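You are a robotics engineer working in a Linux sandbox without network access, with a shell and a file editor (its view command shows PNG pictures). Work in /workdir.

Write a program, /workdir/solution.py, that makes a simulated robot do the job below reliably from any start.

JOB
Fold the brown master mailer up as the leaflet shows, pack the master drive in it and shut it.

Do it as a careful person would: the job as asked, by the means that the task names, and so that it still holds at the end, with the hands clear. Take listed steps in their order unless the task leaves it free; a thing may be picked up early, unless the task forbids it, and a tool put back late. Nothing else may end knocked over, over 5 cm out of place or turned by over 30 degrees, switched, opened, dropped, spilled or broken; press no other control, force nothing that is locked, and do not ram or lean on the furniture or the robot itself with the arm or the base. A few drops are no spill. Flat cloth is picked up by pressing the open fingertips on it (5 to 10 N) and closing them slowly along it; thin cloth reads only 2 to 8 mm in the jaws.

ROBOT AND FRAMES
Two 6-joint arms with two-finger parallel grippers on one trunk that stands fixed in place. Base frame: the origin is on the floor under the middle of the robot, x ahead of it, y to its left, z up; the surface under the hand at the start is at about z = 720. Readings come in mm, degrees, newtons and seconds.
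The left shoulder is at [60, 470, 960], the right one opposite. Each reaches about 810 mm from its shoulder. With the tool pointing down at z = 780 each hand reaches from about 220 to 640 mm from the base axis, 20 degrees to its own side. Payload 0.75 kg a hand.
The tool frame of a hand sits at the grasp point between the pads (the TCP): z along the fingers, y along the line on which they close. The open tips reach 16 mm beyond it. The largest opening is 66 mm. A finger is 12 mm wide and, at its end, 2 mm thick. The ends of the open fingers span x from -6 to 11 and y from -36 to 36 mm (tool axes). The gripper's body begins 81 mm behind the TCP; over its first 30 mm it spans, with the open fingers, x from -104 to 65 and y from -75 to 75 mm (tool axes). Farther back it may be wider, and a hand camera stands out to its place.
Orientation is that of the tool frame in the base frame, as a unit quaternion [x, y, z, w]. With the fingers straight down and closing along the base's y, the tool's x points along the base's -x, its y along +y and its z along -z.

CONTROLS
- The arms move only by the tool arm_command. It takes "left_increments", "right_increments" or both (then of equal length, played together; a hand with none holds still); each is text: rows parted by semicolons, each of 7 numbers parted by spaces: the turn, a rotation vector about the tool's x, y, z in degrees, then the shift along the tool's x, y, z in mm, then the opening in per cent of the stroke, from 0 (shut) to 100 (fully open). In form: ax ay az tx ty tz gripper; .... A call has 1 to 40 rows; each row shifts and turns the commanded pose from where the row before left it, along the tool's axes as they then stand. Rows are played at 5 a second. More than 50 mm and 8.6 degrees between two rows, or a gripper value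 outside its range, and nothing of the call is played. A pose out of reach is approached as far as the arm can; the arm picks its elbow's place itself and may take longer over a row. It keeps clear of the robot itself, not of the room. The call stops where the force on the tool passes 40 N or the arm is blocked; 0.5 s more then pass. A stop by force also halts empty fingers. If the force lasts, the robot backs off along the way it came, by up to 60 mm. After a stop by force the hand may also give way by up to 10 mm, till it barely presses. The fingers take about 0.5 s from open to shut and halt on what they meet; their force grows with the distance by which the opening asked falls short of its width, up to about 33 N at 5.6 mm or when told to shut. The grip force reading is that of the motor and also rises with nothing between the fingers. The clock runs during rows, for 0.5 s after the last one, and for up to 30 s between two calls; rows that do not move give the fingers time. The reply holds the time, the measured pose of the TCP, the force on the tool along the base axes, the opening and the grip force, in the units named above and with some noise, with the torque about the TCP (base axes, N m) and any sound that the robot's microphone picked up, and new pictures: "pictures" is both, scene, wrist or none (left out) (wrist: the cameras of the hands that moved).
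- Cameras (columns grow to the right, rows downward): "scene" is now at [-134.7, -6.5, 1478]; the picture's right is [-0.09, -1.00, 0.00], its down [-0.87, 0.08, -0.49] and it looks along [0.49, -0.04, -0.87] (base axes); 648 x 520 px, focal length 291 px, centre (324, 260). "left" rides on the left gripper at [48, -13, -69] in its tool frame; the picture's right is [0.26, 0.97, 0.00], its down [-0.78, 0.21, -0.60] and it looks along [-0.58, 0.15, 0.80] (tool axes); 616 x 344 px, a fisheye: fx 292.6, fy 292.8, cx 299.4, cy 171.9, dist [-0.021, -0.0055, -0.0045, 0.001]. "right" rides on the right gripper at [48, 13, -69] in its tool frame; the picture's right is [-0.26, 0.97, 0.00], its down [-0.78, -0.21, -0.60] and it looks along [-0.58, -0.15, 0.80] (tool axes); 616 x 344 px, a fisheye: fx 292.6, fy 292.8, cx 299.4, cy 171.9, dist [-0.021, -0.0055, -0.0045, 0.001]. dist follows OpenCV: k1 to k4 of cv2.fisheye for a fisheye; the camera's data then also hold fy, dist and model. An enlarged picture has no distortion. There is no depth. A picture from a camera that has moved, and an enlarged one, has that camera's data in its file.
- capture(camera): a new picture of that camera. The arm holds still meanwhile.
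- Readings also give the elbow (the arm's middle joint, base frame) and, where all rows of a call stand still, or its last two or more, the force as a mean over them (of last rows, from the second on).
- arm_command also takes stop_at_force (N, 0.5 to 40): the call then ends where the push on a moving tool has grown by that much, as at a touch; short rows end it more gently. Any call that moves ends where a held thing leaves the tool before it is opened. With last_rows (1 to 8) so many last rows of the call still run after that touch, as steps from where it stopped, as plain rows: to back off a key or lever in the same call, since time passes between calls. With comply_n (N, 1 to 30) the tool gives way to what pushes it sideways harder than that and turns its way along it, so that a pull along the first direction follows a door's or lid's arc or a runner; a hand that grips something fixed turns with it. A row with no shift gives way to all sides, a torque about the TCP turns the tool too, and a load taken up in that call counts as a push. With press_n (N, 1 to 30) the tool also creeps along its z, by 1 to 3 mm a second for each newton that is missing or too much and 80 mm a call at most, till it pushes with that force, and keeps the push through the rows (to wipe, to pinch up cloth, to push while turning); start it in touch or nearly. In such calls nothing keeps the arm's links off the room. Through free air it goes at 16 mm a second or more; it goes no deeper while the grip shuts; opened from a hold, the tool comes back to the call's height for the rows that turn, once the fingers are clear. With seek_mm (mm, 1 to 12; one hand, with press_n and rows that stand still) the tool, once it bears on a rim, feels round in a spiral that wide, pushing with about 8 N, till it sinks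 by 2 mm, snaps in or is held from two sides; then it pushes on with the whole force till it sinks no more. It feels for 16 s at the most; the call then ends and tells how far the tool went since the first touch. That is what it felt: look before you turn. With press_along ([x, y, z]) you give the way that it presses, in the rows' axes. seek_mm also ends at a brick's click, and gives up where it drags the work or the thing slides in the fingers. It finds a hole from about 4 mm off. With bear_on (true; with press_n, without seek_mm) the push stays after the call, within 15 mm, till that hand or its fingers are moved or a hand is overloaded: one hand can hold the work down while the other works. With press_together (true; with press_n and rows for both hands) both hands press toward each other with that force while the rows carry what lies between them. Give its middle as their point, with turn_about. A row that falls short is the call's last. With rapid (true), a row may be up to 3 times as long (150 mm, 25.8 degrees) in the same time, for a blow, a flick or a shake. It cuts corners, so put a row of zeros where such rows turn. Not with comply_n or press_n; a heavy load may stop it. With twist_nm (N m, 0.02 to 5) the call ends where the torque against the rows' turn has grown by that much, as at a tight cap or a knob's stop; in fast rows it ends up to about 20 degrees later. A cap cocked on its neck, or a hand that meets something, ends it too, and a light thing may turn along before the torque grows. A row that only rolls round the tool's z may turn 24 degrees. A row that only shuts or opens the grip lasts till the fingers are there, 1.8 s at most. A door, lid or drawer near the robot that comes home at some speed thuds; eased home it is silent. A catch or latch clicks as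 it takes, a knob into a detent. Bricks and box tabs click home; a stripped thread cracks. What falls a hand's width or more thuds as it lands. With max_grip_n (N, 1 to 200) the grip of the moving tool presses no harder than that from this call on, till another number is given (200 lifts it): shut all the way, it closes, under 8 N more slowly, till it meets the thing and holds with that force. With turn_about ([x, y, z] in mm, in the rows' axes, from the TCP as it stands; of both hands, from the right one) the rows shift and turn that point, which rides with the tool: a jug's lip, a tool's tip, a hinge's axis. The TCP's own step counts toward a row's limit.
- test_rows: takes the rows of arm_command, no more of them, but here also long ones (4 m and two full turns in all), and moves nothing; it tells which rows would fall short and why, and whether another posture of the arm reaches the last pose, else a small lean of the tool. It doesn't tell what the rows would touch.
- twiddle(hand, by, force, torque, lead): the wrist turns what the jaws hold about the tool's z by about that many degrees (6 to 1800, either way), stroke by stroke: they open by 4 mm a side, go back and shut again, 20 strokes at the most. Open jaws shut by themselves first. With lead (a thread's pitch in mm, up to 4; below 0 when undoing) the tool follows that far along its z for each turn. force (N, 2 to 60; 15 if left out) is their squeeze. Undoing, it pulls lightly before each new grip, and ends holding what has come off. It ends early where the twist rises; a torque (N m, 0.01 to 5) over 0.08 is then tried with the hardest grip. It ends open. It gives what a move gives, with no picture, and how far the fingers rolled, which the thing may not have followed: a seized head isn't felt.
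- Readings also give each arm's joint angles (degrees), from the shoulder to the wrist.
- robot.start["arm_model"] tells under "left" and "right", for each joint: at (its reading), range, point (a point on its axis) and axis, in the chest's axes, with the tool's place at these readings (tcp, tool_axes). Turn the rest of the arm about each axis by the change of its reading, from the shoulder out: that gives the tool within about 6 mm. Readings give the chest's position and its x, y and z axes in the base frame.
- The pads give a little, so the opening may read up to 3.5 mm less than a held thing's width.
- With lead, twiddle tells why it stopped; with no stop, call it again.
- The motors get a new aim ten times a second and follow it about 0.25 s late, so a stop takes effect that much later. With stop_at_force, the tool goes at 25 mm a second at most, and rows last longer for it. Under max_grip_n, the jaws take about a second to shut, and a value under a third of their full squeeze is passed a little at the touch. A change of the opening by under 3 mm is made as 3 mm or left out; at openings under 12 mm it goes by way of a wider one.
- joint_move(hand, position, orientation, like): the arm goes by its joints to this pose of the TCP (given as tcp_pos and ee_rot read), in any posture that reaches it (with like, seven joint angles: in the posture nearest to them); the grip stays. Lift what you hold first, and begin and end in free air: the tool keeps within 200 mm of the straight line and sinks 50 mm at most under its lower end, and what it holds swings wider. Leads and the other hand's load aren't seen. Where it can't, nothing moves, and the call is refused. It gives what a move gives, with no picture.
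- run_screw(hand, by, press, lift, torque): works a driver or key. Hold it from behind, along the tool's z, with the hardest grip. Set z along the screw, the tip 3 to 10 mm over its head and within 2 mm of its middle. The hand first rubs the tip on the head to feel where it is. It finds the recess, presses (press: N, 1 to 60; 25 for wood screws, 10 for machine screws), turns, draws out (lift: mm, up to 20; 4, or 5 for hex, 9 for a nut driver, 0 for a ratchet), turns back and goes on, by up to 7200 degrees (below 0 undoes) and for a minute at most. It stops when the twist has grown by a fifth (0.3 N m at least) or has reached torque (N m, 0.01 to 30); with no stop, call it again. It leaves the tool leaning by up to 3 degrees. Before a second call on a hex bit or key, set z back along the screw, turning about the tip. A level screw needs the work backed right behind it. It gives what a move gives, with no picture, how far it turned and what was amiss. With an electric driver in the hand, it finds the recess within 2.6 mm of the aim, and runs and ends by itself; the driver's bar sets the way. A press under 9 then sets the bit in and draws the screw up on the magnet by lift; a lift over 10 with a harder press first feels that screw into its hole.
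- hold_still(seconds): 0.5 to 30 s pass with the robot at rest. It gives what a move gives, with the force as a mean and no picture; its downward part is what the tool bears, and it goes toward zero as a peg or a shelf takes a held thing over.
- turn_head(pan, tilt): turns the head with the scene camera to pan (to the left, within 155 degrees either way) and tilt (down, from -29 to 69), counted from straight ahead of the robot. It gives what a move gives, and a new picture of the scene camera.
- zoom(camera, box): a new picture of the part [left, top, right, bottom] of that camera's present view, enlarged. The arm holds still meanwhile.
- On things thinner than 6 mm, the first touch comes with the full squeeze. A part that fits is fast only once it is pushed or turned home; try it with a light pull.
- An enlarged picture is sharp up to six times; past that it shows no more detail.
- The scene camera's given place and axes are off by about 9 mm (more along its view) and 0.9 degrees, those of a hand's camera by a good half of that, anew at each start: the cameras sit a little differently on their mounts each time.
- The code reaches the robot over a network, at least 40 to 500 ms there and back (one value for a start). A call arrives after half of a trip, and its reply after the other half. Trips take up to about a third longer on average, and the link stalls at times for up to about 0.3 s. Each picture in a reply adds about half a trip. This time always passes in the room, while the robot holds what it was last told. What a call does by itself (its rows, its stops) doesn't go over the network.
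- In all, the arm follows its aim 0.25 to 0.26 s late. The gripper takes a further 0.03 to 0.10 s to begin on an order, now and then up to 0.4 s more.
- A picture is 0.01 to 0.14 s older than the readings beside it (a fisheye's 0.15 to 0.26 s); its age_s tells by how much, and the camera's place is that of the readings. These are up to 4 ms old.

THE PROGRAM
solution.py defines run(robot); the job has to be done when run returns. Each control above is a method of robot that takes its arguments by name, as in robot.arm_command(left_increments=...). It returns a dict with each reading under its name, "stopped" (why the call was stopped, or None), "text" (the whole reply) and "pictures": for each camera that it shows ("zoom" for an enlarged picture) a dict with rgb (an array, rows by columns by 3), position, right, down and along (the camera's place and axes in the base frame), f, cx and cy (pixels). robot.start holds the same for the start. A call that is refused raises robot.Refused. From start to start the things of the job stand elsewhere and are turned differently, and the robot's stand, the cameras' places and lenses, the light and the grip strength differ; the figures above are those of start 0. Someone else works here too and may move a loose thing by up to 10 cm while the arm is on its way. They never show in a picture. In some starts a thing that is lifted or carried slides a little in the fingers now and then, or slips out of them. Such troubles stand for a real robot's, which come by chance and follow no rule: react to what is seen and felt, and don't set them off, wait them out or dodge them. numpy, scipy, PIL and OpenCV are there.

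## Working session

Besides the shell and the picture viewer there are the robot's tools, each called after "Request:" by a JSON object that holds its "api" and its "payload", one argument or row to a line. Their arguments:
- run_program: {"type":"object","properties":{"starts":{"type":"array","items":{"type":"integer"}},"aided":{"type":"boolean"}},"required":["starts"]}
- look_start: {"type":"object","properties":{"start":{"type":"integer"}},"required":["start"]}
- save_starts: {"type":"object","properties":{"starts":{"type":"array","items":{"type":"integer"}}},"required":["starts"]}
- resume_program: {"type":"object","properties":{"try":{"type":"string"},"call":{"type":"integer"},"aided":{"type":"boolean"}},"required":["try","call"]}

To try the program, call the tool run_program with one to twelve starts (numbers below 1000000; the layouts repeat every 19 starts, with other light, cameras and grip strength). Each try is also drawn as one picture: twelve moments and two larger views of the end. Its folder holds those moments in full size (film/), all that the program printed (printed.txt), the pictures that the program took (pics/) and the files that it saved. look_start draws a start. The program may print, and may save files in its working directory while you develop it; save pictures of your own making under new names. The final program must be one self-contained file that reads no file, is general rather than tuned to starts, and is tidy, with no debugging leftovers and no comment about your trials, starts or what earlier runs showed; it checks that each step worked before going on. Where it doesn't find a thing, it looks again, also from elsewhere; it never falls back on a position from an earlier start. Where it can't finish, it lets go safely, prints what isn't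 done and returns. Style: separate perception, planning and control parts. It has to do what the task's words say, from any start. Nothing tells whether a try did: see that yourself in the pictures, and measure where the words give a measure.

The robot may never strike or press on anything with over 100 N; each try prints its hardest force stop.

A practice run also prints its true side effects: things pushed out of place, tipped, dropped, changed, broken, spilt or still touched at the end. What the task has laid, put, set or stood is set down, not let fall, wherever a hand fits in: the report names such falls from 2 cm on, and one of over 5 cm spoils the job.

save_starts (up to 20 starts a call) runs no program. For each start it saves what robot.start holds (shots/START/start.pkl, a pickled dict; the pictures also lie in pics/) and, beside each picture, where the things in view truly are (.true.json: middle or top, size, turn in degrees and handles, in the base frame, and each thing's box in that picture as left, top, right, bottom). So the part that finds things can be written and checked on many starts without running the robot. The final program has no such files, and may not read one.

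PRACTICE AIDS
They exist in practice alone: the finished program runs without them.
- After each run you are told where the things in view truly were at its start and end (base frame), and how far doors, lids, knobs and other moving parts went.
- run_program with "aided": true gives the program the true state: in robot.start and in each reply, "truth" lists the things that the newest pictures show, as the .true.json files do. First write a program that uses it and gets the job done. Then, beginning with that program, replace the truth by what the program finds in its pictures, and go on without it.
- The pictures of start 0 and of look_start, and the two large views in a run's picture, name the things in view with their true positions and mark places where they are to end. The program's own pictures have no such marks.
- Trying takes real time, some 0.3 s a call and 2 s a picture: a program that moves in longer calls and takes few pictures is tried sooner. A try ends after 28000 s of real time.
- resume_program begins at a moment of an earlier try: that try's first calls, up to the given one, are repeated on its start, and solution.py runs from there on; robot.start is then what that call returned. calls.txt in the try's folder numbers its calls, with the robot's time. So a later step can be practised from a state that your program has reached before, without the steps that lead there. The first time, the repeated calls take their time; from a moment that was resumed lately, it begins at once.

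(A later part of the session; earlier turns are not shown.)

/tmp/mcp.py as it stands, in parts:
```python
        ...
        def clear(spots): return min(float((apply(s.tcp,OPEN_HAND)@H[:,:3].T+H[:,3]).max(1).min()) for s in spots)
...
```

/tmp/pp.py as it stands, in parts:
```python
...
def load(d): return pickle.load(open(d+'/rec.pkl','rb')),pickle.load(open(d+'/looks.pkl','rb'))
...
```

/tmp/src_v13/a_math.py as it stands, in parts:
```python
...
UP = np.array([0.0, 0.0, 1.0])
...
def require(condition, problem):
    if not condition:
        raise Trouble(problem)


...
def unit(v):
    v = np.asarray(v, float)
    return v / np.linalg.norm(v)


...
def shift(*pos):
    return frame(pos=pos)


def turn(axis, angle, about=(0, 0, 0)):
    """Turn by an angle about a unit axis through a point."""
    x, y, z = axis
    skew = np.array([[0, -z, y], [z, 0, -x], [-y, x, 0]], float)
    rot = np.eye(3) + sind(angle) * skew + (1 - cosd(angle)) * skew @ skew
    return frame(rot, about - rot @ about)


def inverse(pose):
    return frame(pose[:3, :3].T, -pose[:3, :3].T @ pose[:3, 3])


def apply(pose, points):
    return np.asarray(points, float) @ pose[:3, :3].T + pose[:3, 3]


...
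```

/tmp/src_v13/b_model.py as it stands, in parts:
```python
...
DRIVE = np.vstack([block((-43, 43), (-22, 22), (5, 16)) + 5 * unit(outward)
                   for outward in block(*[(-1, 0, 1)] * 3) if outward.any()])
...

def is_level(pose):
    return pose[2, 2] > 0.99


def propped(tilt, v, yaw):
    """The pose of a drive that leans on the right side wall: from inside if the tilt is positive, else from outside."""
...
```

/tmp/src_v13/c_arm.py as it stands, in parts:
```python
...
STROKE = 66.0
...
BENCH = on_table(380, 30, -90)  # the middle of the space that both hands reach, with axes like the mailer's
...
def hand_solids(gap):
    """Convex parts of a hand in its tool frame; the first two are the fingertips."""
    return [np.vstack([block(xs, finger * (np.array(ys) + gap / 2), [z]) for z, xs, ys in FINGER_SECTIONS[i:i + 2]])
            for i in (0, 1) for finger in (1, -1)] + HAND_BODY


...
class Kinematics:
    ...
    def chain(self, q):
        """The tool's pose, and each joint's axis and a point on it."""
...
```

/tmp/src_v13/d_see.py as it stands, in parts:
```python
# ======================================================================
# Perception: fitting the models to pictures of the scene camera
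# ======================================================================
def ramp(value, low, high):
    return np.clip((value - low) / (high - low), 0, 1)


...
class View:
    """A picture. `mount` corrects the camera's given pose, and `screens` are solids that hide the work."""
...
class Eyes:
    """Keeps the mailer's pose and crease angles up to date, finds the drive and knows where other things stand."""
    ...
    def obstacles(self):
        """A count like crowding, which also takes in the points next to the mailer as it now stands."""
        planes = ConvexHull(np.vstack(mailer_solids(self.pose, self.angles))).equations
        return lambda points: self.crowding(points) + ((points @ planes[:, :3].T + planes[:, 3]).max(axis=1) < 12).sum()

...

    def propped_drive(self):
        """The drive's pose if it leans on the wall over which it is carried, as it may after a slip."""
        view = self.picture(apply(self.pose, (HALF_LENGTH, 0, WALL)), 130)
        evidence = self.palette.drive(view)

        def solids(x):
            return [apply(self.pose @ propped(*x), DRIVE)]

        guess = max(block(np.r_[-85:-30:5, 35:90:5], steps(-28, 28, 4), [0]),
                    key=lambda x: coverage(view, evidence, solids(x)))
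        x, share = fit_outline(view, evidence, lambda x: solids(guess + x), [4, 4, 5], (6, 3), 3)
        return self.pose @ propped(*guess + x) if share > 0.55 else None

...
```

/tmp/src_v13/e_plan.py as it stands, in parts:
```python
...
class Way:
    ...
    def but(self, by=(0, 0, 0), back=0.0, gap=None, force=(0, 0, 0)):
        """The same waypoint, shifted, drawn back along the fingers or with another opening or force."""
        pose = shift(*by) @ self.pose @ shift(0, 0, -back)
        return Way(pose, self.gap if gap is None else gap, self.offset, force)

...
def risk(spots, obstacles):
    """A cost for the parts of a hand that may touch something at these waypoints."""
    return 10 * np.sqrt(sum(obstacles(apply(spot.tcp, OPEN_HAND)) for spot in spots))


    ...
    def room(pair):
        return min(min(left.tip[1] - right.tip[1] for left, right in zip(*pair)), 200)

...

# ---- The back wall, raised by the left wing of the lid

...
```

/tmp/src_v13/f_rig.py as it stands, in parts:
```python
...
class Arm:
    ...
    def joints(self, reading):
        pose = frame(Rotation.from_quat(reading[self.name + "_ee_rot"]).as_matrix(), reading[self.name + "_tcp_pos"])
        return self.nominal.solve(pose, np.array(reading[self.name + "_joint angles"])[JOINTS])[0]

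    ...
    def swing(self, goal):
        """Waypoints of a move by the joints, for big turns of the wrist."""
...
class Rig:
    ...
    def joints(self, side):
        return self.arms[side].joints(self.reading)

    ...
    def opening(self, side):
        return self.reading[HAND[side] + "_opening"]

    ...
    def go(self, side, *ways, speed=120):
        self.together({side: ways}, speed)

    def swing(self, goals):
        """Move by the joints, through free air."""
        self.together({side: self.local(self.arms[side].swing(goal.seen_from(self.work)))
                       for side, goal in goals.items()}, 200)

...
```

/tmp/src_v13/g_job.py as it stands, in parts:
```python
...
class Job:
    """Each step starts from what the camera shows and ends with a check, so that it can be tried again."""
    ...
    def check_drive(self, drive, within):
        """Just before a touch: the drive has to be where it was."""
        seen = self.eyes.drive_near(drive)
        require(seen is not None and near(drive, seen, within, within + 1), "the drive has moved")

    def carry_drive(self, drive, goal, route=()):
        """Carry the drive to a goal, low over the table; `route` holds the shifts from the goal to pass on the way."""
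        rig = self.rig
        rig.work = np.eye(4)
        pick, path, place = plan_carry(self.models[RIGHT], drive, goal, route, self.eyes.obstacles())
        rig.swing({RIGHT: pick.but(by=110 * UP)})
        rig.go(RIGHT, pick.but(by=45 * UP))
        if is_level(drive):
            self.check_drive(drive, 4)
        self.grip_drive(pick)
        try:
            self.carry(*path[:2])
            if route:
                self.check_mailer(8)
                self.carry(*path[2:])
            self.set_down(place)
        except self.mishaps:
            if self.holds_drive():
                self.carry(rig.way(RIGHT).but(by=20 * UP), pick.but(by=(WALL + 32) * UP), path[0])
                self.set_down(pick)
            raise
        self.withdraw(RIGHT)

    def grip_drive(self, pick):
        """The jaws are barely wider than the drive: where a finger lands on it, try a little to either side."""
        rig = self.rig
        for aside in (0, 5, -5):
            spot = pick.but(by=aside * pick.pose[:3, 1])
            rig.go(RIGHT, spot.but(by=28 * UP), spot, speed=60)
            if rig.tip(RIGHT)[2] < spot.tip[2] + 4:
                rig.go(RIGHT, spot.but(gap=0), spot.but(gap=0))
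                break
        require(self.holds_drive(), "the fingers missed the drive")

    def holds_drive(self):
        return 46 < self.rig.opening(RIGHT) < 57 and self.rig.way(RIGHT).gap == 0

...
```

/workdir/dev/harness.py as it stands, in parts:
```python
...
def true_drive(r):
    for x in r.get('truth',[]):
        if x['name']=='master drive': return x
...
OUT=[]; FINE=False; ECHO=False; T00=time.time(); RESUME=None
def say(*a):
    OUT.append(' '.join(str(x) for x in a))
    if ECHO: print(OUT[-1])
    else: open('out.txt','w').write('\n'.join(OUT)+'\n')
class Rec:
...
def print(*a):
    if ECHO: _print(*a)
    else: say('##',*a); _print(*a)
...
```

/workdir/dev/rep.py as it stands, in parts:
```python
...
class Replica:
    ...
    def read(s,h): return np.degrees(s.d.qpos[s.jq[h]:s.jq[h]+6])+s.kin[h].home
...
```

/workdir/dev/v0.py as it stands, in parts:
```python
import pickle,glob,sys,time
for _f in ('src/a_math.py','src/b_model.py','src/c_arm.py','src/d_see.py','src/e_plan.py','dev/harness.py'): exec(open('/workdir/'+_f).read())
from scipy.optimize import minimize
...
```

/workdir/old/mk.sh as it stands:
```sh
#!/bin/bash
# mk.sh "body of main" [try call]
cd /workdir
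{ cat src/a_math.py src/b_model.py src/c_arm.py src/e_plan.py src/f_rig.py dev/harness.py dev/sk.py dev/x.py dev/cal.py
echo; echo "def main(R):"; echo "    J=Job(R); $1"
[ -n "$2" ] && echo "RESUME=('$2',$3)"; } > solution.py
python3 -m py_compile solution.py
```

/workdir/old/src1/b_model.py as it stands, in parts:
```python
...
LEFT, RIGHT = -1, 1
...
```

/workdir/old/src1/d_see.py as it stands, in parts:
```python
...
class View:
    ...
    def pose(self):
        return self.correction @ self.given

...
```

View /tmp/m.png

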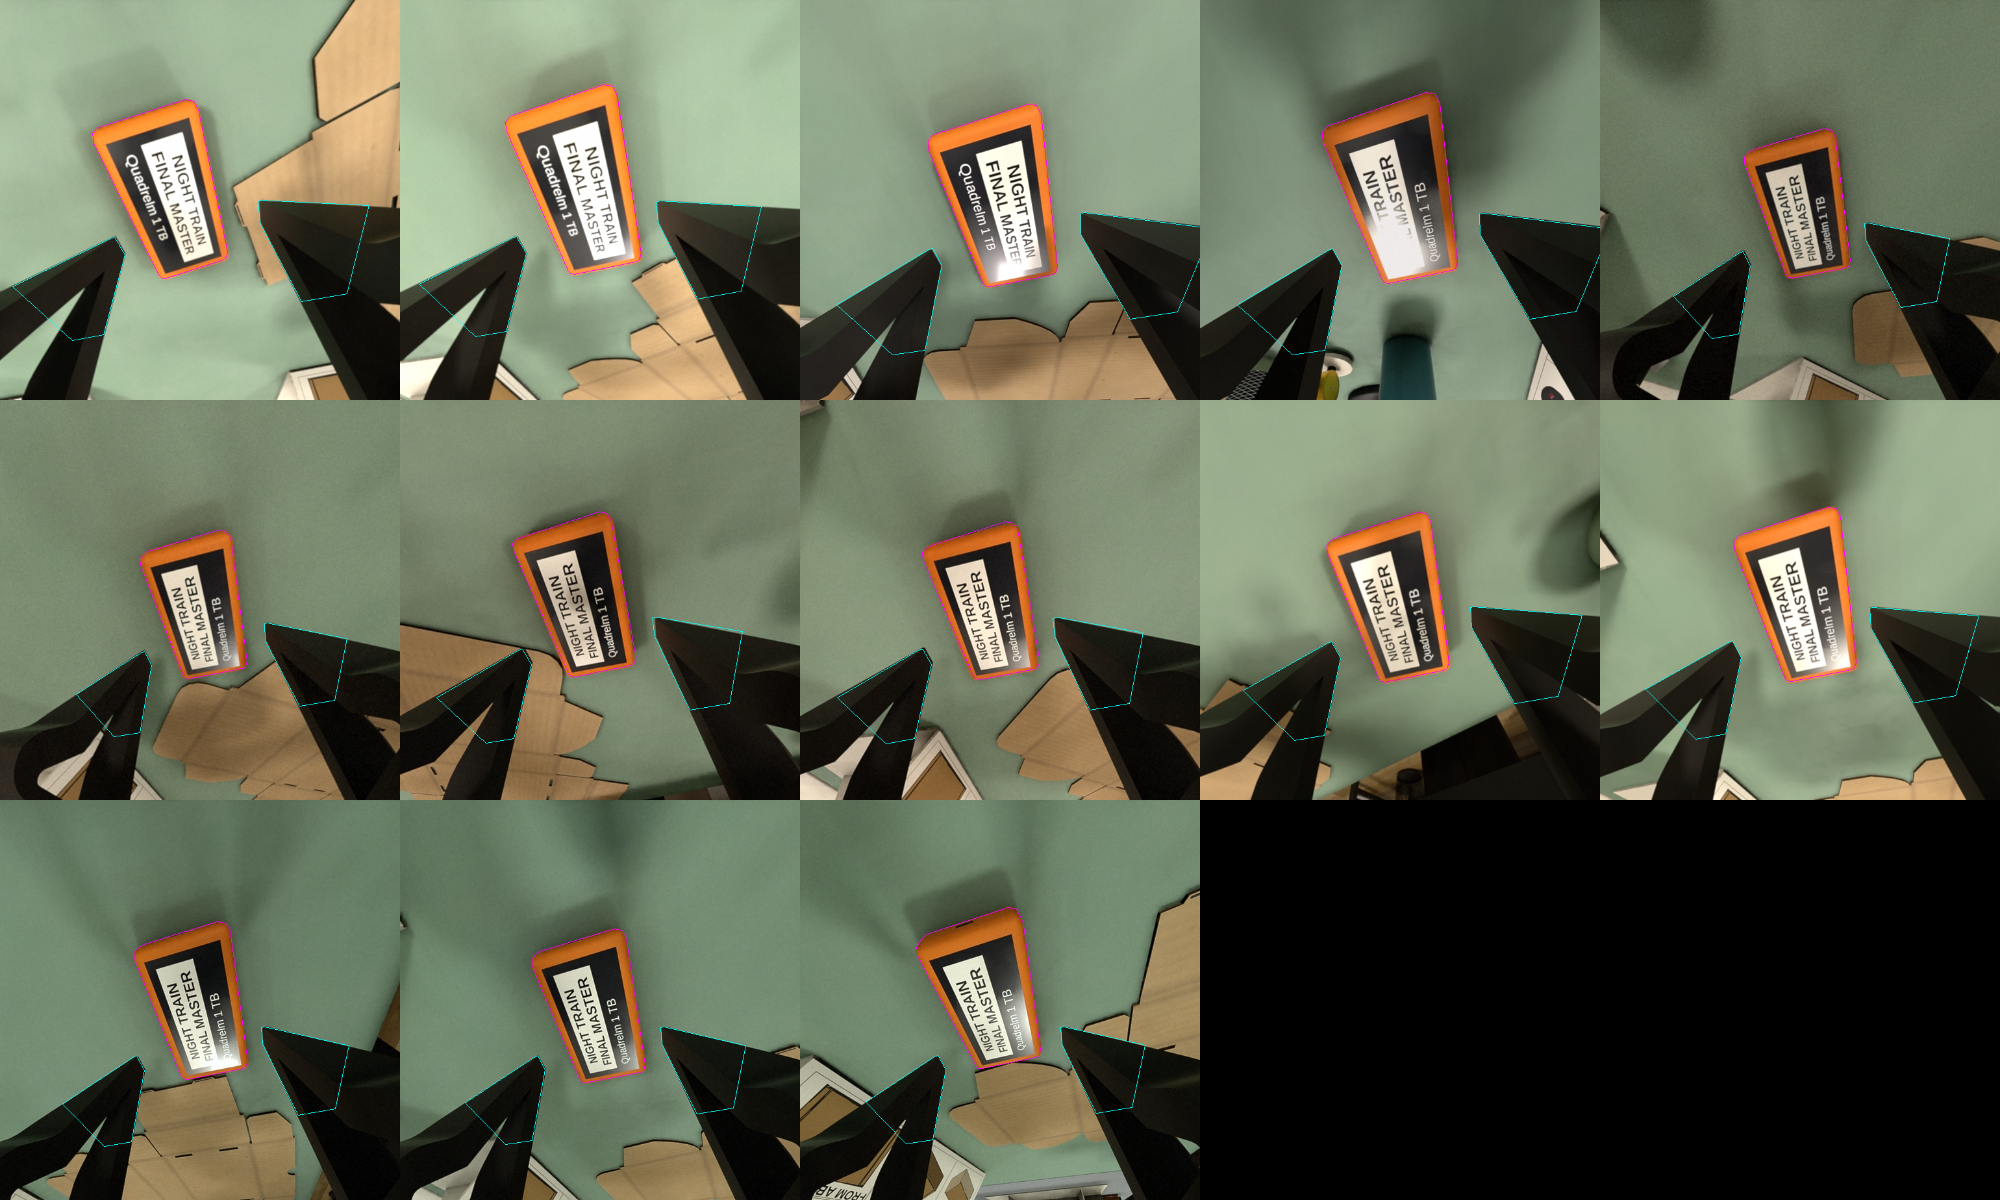

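```bash
cd /workdir; grep -n -B3 -A3 "has moved" runs/082_start5011/out.txt | cut -c1-160; sed -n 1,100p src/e_plan.py
```

```text
30-43 75 carry_drive |r 191 153 116 e 0 0 0 F -2 4 -1 o65 
31-44 76 carry_drive |r 193 152 50 e 2 0 -1 F 1 -2 -1 o65 
32-   drive 499.5 -234.6 88 ([501.0, -254.0, 730.0], 88.0, 0)
33:## laying the blank out: the drive has moved
34-46 78 draw_back |l -335 29 242 e -2 -3 0 F 0 0 1 o66 
35-47 79 draw_back |l -347 33 291 e 1 0 1 F 0 -1 2 o66 
36-48 80 rise |l -347 33 291 e 1 0 2 F 0 0 1 o66 

# ======================================================================
# Planning: fingertip paths in the mailer's frame
# ======================================================================


class Way:
    """A waypoint: a frame at the fingertip, the opening, which finger is meant and the force it is to exert."""

    def __init__(self, pose, gap=0.0, offset=0.0, force=(0, 0, 0)):
        self.pose, self.gap, self.offset, self.force = pose, gap, offset, np.asarray(force, float)

    @property
    def tip(self):
        return self.pose[:3, 3]

    @property
    def contact(self):
        return TIP + (0, self.offset, 0)

    @property
    def tcp(self):
        return self.pose @ shift(*-self.contact)

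    def seen_from(self, pose):
        return Way(pose @ self.pose, self.gap, self.offset, pose[:3, :3] @ self.force)

    def but(self, by=(0, 0, 0), back=0.0, gap=None, force=(0, 0, 0)):
        """The same waypoint, shifted, drawn back along the fingers or with another opening or force."""
        pose = shift(*by) @ self.pose @ shift(0, 0, -back)
        return Way(pose, self.gap if gap is None else gap, self.offset, force)

    def pressing(self, force):
        return self.but(force=-force * UP)

    def towards(self, other, part):
        rot = self.pose[:3, :3] @ spin(part * rotvec(self.pose[:3, :3].T @ other.pose[:3, :3]))
        mix = [a + (b - a) * part for a, b in ((self.tip, other.tip), (self.gap, other.gap),
                                               (self.offset, other.offset), (self.force, other.force))]
        return Way(frame(rot, mix[0]), *mix[1:])


def way(side, tip, out=0.0, back=0.0, roll=0.0, gap=0.0, finger=(0, 0), force=(0, 0, 0)):
    """A waypoint for the hand of one side.

    The hand leans `out` to its own side and `back` towards the lid. At roll 0 the fingers close along u; roll 90
    turns the bulky side of the hand towards the other hand. `finger`, a direction, puts the fingertip
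    on that side at `tip`, not the middle between the two.
    """
    along = -unit((side * np.tan(np.radians(out)), np.tan(np.radians(back)), 1))
    x = np.array([side * sind(roll), -cosd(roll), 0])
    x = unit(x - along * (x @ along))
    pose = frame(np.column_stack([x, cross(along, x), along]), tip)
    return Way(pose, gap, np.sign(pose[:2, 1] @ finger) * (gap / 2 + 1), force)


def blend(keys, at):
    """The row of a table at a value of its first column."""
    keys = np.array(keys, float)
    return [np.interp(at, keys[:, 0], column) for column in keys.T[1:]]


def on_card(side, u, v, out, back=0.0, roll=0.0):
    """A fingertip on flat card. It has to keep well off the creases, in which it would lodge."""
    return way(side, (u, v, CARD + 0.5), out, back, roll)


def out_of_sight(side):
    return way(side, (side * 290, -70, 240), 15, 0, 0, STROKE).seen_from(BENCH)


def parked(side):
    return way(side, (side * 190, -30, 130), 30)


def showing_fingers(side):
    """Postures that show the camera the fingertips, with each joint at a range of angles."""
    postures = [(130, -60, 100, 30, 10, -90), (110, 60, 55, 10, 10, -90), (130, -30, 100, 10, -20, -45),
                (130, -60, 90, 30, 10, 0), (130, -60, 100, 40, -10, 0), (110, 60, 100, 50, -10, 90),
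                (110, 90, 80, 40, -10, 90), (120, 90, 70, 30, -10, 90)]
    return [way(side, (side * u, v, z), *lean, STROKE).seen_from(BENCH) for u, v, z, *lean in postures]


def is_free(model, spot):
    """Whether an arm reaches a waypoint of the base frame, clear of the platform and of what stands far back."""
    x, _, z = apply(spot.tcp, np.vstack(hand_solids(spot.gap))).T
    q, fits = model.posture(spot.tcp)
    easy = q[1] < model.limits[1, 1] - 4 and q[2] > 45
    return fits and easy and x.max() < 610 and not ((x < 184) & (z < 845)).any()


def risk(spots, obstacles):
    """A cost for the parts of a hand that may touch something at these waypoints."""
    return 10 * np.sqrt(sum(obstacles(apply(spot.tcp, OPEN_HAND)) for spot in spots))


def cheapest(options, problem):
    require(options, problem)
    return min(options, key=lambda option: option[0])[1]
```

```bash
cd /workdir; python3 - <<'E'
def sub(p,a,b):
    s=open(p).read(); assert s.count(a)==1,(p,a,s.count(a)); open(p,'w').write(s.replace(a,b))
sub('src/b_model.py','''def is_level(pose):
    return pose[2, 2] > 0.99


''','')
sub('src/d_see.py','''    def propped_drive(self):''','''    def drive_from_hand(self, tool, drive):
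        """How far the drive lies off a pose in the frame of the open right hand, whose own pose reads as `tool`.

        The hand's camera sits a little off its given place; the fingertips in its picture show by how much.
        """
        picture = self.robot.zoom(camera="right", box=[100, 0, 500, 224])["pictures"]["zoom"]
        view, tips = View(picture, np.eye(4)), hand_solids(STROKE)[:2]
        view.pose = inverse(tool) @ view.pose
        dark = 1 - 2 * ramp(view.light / np.median(view.light), 0.35, 0.6)
        orange = 2 * ramp(view.redness - np.percentile(view.redness, 30), 0.5, 0.7) - 1
        mount, tips_share = fit_outline(view, dark, lambda x: [tip + x for tip in tips], [6] * 3, (12, 8, 4, 2), 1.5)
        off, share = fit_outline(view, orange, lambda x: [apply(drive, DRIVE) + mount + x], [4] * 3, (10, 5, 2), 2)
        return off if tips_share > 0.45 and share > 0.6 else None

    def propped_drive(self):''')
sub('src/d_see.py','# Perception: fitting the models to pictures of the scene camera','# Perception: fitting the models to pictures')
sub('src/e_plan.py','''# ---- The back wall, raised''','''def tipping_over(grip, obstacles):
    """From a grip on a drive that stands on its long edge: one finger tips it flat, to the side that has room."""
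    across, high = 44 * unit(grip.pose[:3, 1] * (1, 1, 0)), grip.but(by=36 * UP)

    def cost(by):
        return risk([grip.but(by=by)], obstacles) + np.linalg.norm(grip.tip + by - BENCH[:3, 3]) / 10

    return grip, high, high.but(by=min((across, -across), key=cost))


# ---- The back wall, raised''')
sub('src/g_job.py','''        rig.swing({RIGHT: pick.but(by=110 * UP)})
        rig.go(RIGHT, pick.but(by=45 * UP))
        if is_level(drive):
            self.check_drive(drive, 4)
        self.grip_drive(pick)
''','''        rig.swing({RIGHT: pick.but(by=110 * UP, gap=50)})
        rig.go(RIGHT, pick.but(by=45 * UP))
        self.grip_drive(self.centred(pick, drive))
''')
sub('src/g_job.py','''    def grip_drive(self, pick):
        """The jaws are barely wider than the drive: where a finger lands on it, try a little to either side."""
''','''    def centred(self, pick, drive):
        """The jaws are barely wider than the drive, so the hand's own camera aims them from just above it."""
        arm, q = self.rig.arms[RIGHT], self.rig.joints(RIGHT)
        tool = arm.model.chain(q)[0]
        off = self.eyes.drive_from_hand(arm.nominal.chain(q)[0], inverse(tool) @ drive)
        if off is None:
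            self.check_drive(drive, 4)
            return pick
        return pick.but(by=tool[:3, :3] @ off * (1, 1, 0))

    def grip_drive(self, pick):
        """Where a finger lands on the drive, try a little to either side; if that has flipped it up, lay it flat."""
''')
sub('src/g_job.py','''                break
        require(self.holds_drive(), "the fingers missed the drive")''','''                break
        if 14 < rig.opening(RIGHT) < 28:
            rig.go(RIGHT, *tipping_over(spot, self.eyes.obstacles()), speed=40)
        require(self.holds_drive(), "the fingers missed the drive")''')
E
cat >> dev/harness.py <<'E'
_dfh=Eyes.drive_from_hand
def _dfh2(s,tool,drive):
    o=_dfh(s,tool,drive); say('   hand',o); return o
Eyes.drive_from_hand=_dfh2
E
cat > /tmp/fg.py <<'E'
_ce=Job.centred; NG=[0]
def _c(s,pick,drive):
    p=_ce(s,pick,drive); NG[0]+=1
    return p.but(by=(OFFX,0,0)) if len(s.rig.robot._log)>200 and NG[0]==2 else p
Job.centred=_c
_note=Rec.note
def _n(s,i,name,kw,r):
    _note(s,i,name,kw,r); d=true_drive(r)
    if d and i>220 and 'right_increments' in kw: OUT[-1]+=' D %s y%d t%d'%(d['centre'],d['yaw'],d['tilt'])
Rec.note=_n
LAST=12
E
cat > /tmp/t.py <<'E'
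import glob,pickle
exec('\n\n'.join(open(p).read() for p in sorted(glob.glob('src/[a-g]_*.py'))))
np.set_printoptions(precision=1,suppress=True)
_f=fit_outline; SH=[]
def fit_outline(*a):
    r=_f(*a); SH.append(round(float(r[1]),2)); return r
for f in sorted(glob.glob('runs/082*/wrist*.pkl')):
    w=pickle.load(open(f,'rb'))
    class R:
        def zoom(s,**k): return {'pictures':{'zoom':w['pic']}}
    e=Eyes(R(),None); d=inverse(w['tool'])@w['drive']; SH.clear()
    print(f[9:],e.drive_from_hand(w['nom'],d),e.drive_from_hand(w['nom'],d@shift(0,7,0)),e.drive_from_hand(w['nom'],d@shift(0,-7,0)),e.drive_from_hand(w['nom'],d@shift(30,0,0)),e.drive_from_hand(w['nom'],d@shift(0,25,0)),e.drive_from_hand(w['nom'],d@turn(UP,12)),SH[0],SH[1::2])
E
python3 /tmp/t.py
```

```text
start5002/wrist35.pkl [-1.1 -3.9 -0.4] [ -1.  -10.8  -1.7] [-1.1  3.   0.9] None None None 0.64 [0.99, 1.0, 0.99, 0.5, 0.21, 0.38]
start5002/wrist47.pkl [ 3.1 -1.4 -2.6] [ 3.   5.6 -2.6] [ 3.1 -8.4 -2.6] None None None 0.62 [0.72, 0.73, 0.73, 0.37, 0.14, 0.23]
start5003/wrist35.pkl [-0.3  0.6 -1.2] [-0.4  7.6 -1.2] [-0.3 -6.4 -1.2] None None None 0.7 [1.0, 1.0, 1.0, 0.43, 0.22, 0.32]
start5003/wrist47.pkl [-0.9 -0.9 -1.9] [-0.9  6.1 -1.9] [-0.9 -7.9 -1.9] None None None 0.68 [1.0, 1.0, 1.0, 0.43, 0.23, 0.3]
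start5004/wrist35.pkl [-1.2  1.2  2.4] [-1.1 -5.8  2.4] [-1.3  8.1  2.4] None None None 0.65 [1.0, 1.0, 1.0, 0.5, 0.25, 0.38]
start5004/wrist47.pkl [ 0.1 -0.8  1.1] [0.1 6.2 1.1] [ 0.2 -7.8  1. ] None None None 0.66 [1.0, 1.0, 1.0, 0.44, 0.23, 0.3]
start5006/wrist35.pkl [0.9 0.1 2.9] [0.8 7.1 3. ] [ 0.9 -6.8  2.9] None None None 0.61 [0.99, 0.99, 0.98, 0.44, 0.22, 0.27]
start5006/wrist47.pkl [-1.3  0.2  3.5] [-1.4  7.2  3.5] [-1.3 -6.8  3.5] None None None 0.63 [1.0, 1.0, 1.0, 0.42, 0.22, 0.27]
start5007/wrist36.pkl [-4.4 -0.8 -1.2] [-4.5  6.2 -1.2] [-4.3 -7.8 -1.2] None None None 0.64 [1.0, 1.0, 1.0, 0.42, 0.22, 0.33]
start5007/wrist48.pkl [-1.4  3.5 -1.9] [-1.5 10.5 -1.9] [-1.4 -3.5 -1.9] None None None 0.65 [1.0, 1.0, 1.0, 0.39, 0.2, 0.29]
start5011/wrist35.pkl [3.6 0.5 0.1] [3.5 7.5 0. ] [ 3.7 -6.5  0.1] None None None 0.66 [1.0, 1.0, 1.0, 0.47, 0.21, 0.35]
start5011/wrist61.pkl [ 2.8 -0.9 -0.7] [ 2.8 -7.9 -0.7] [ 2.7  6.1 -0.7] None None None 0.67 [1.0, 1.0, 1.0, 0.5, 0.23, 0.42]
start5011/wrist73.pkl [ 2.2 -0.4 -1.2] [ 2.2  6.6 -1.2] [ 2.2 -7.4 -1.2] None None None 0.66 [1.0, 1.0, 1.0, 0.44, 0.2, 0.34]
```

```bash
cd /workdir && ls && ls src dev runs | tail -120 && wc -l src/*.py && cat dev/mk.sh && cat /tmp/fg.py
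```

```text
__pycache__
dev
old
pics
runs
shots
solution.py
src
start0
049_start1019
049_start1020
049_start1021
049_start1022
049_start1023
049_start1024
049_start1025
050_start101
051_start140
051_start148
051_start149
052_start143
052_start149
052_start154
053_start2001
053_start2003
053_start2005
053_start2007
053_start2009
053_start2010
053_start2011
053_start2013
053_start2016
053_start2018
054_start158
054_start162
054_start164
054_start167
054_start171
055_start162
055_start167
056_start181
056_start183
056_start186
056_start190
057_start3002
057_start3003
057_start3004
057_start3005
057_start3006
057_start3007
057_start3008
057_start3009
057_start3010
057_start3011
058_start3012
058_start3013
058_start3014
058_start3015
058_start3016
058_start3017
058_start3018
058_start3019
058_start3020
059_start3012
059_start3016
059_start3019
060_start3019
061_start3019
062_start3019
063_start3019
064_start3019
065_start3012
066_start4000
066_start4001
066_start4002
066_start4003
066_start4004
066_start4005
066_start4006
066_start4007
066_start4008
066_start4009
067_start4010
067_start4011
067_start4012
067_start4013
067_start4014
067_start4015
067_start4016
067_start4017
067_start4018
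068_start3019
069_start3019
070_start3019
071_start3019
072_start3019
073_start3019
074_start3019
075_start3019
076_start3019
077_start3019
078_start3019
079_start5000
079_start5001
079_start5002
079_start5003
079_start5004
079_start5005
079_start5006
079_start5007
079_start5008
079_start5009
080_start5002
081_start5002
082_start5002
082_start5003
082_start5004
082_start5006
082_start5007
082_start5011

src:
a_math.py
b_model.py
c_arm.py
d_see.py
e_plan.py
f_rig.py
g_job.py
  124 src/a_math.py
   87 src/b_model.py
   93 src/c_arm.py
  480 src/d_see.py
  429 src/e_plan.py
  169 src/f_rig.py
  604 src/g_job.py
 1986 total
#!/bin/bash
# mk.sh ["extra code"] [try call]
cd /workdir
{ cat src/[a-g]_*.py dev/harness.py; echo "$1"
[ -n "$2" ] && echo "RESUME=('$2',$3)"; } > solution.py
python3 -m py_compile solution.py
_ce=Job.centred; NG=[0]
def _c(s,pick,drive):
    p=_ce(s,pick,drive); NG[0]+=1
    return p.but(by=(OFFX,0,0)) if len(s.rig.robot._log)>200 and NG[0]==2 else p
Job.centred=_c
_note=Rec.note
def _n(s,i,name,kw,r):
    _note(s,i,name,kw,r); d=true_drive(r)
    if d and i>220 and 'right_increments' in kw: OUT[-1]+=' D %s y%d t%d'%(d['centre'],d['yaw'],d['tilt'])
Rec.note=_n
LAST=12
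```

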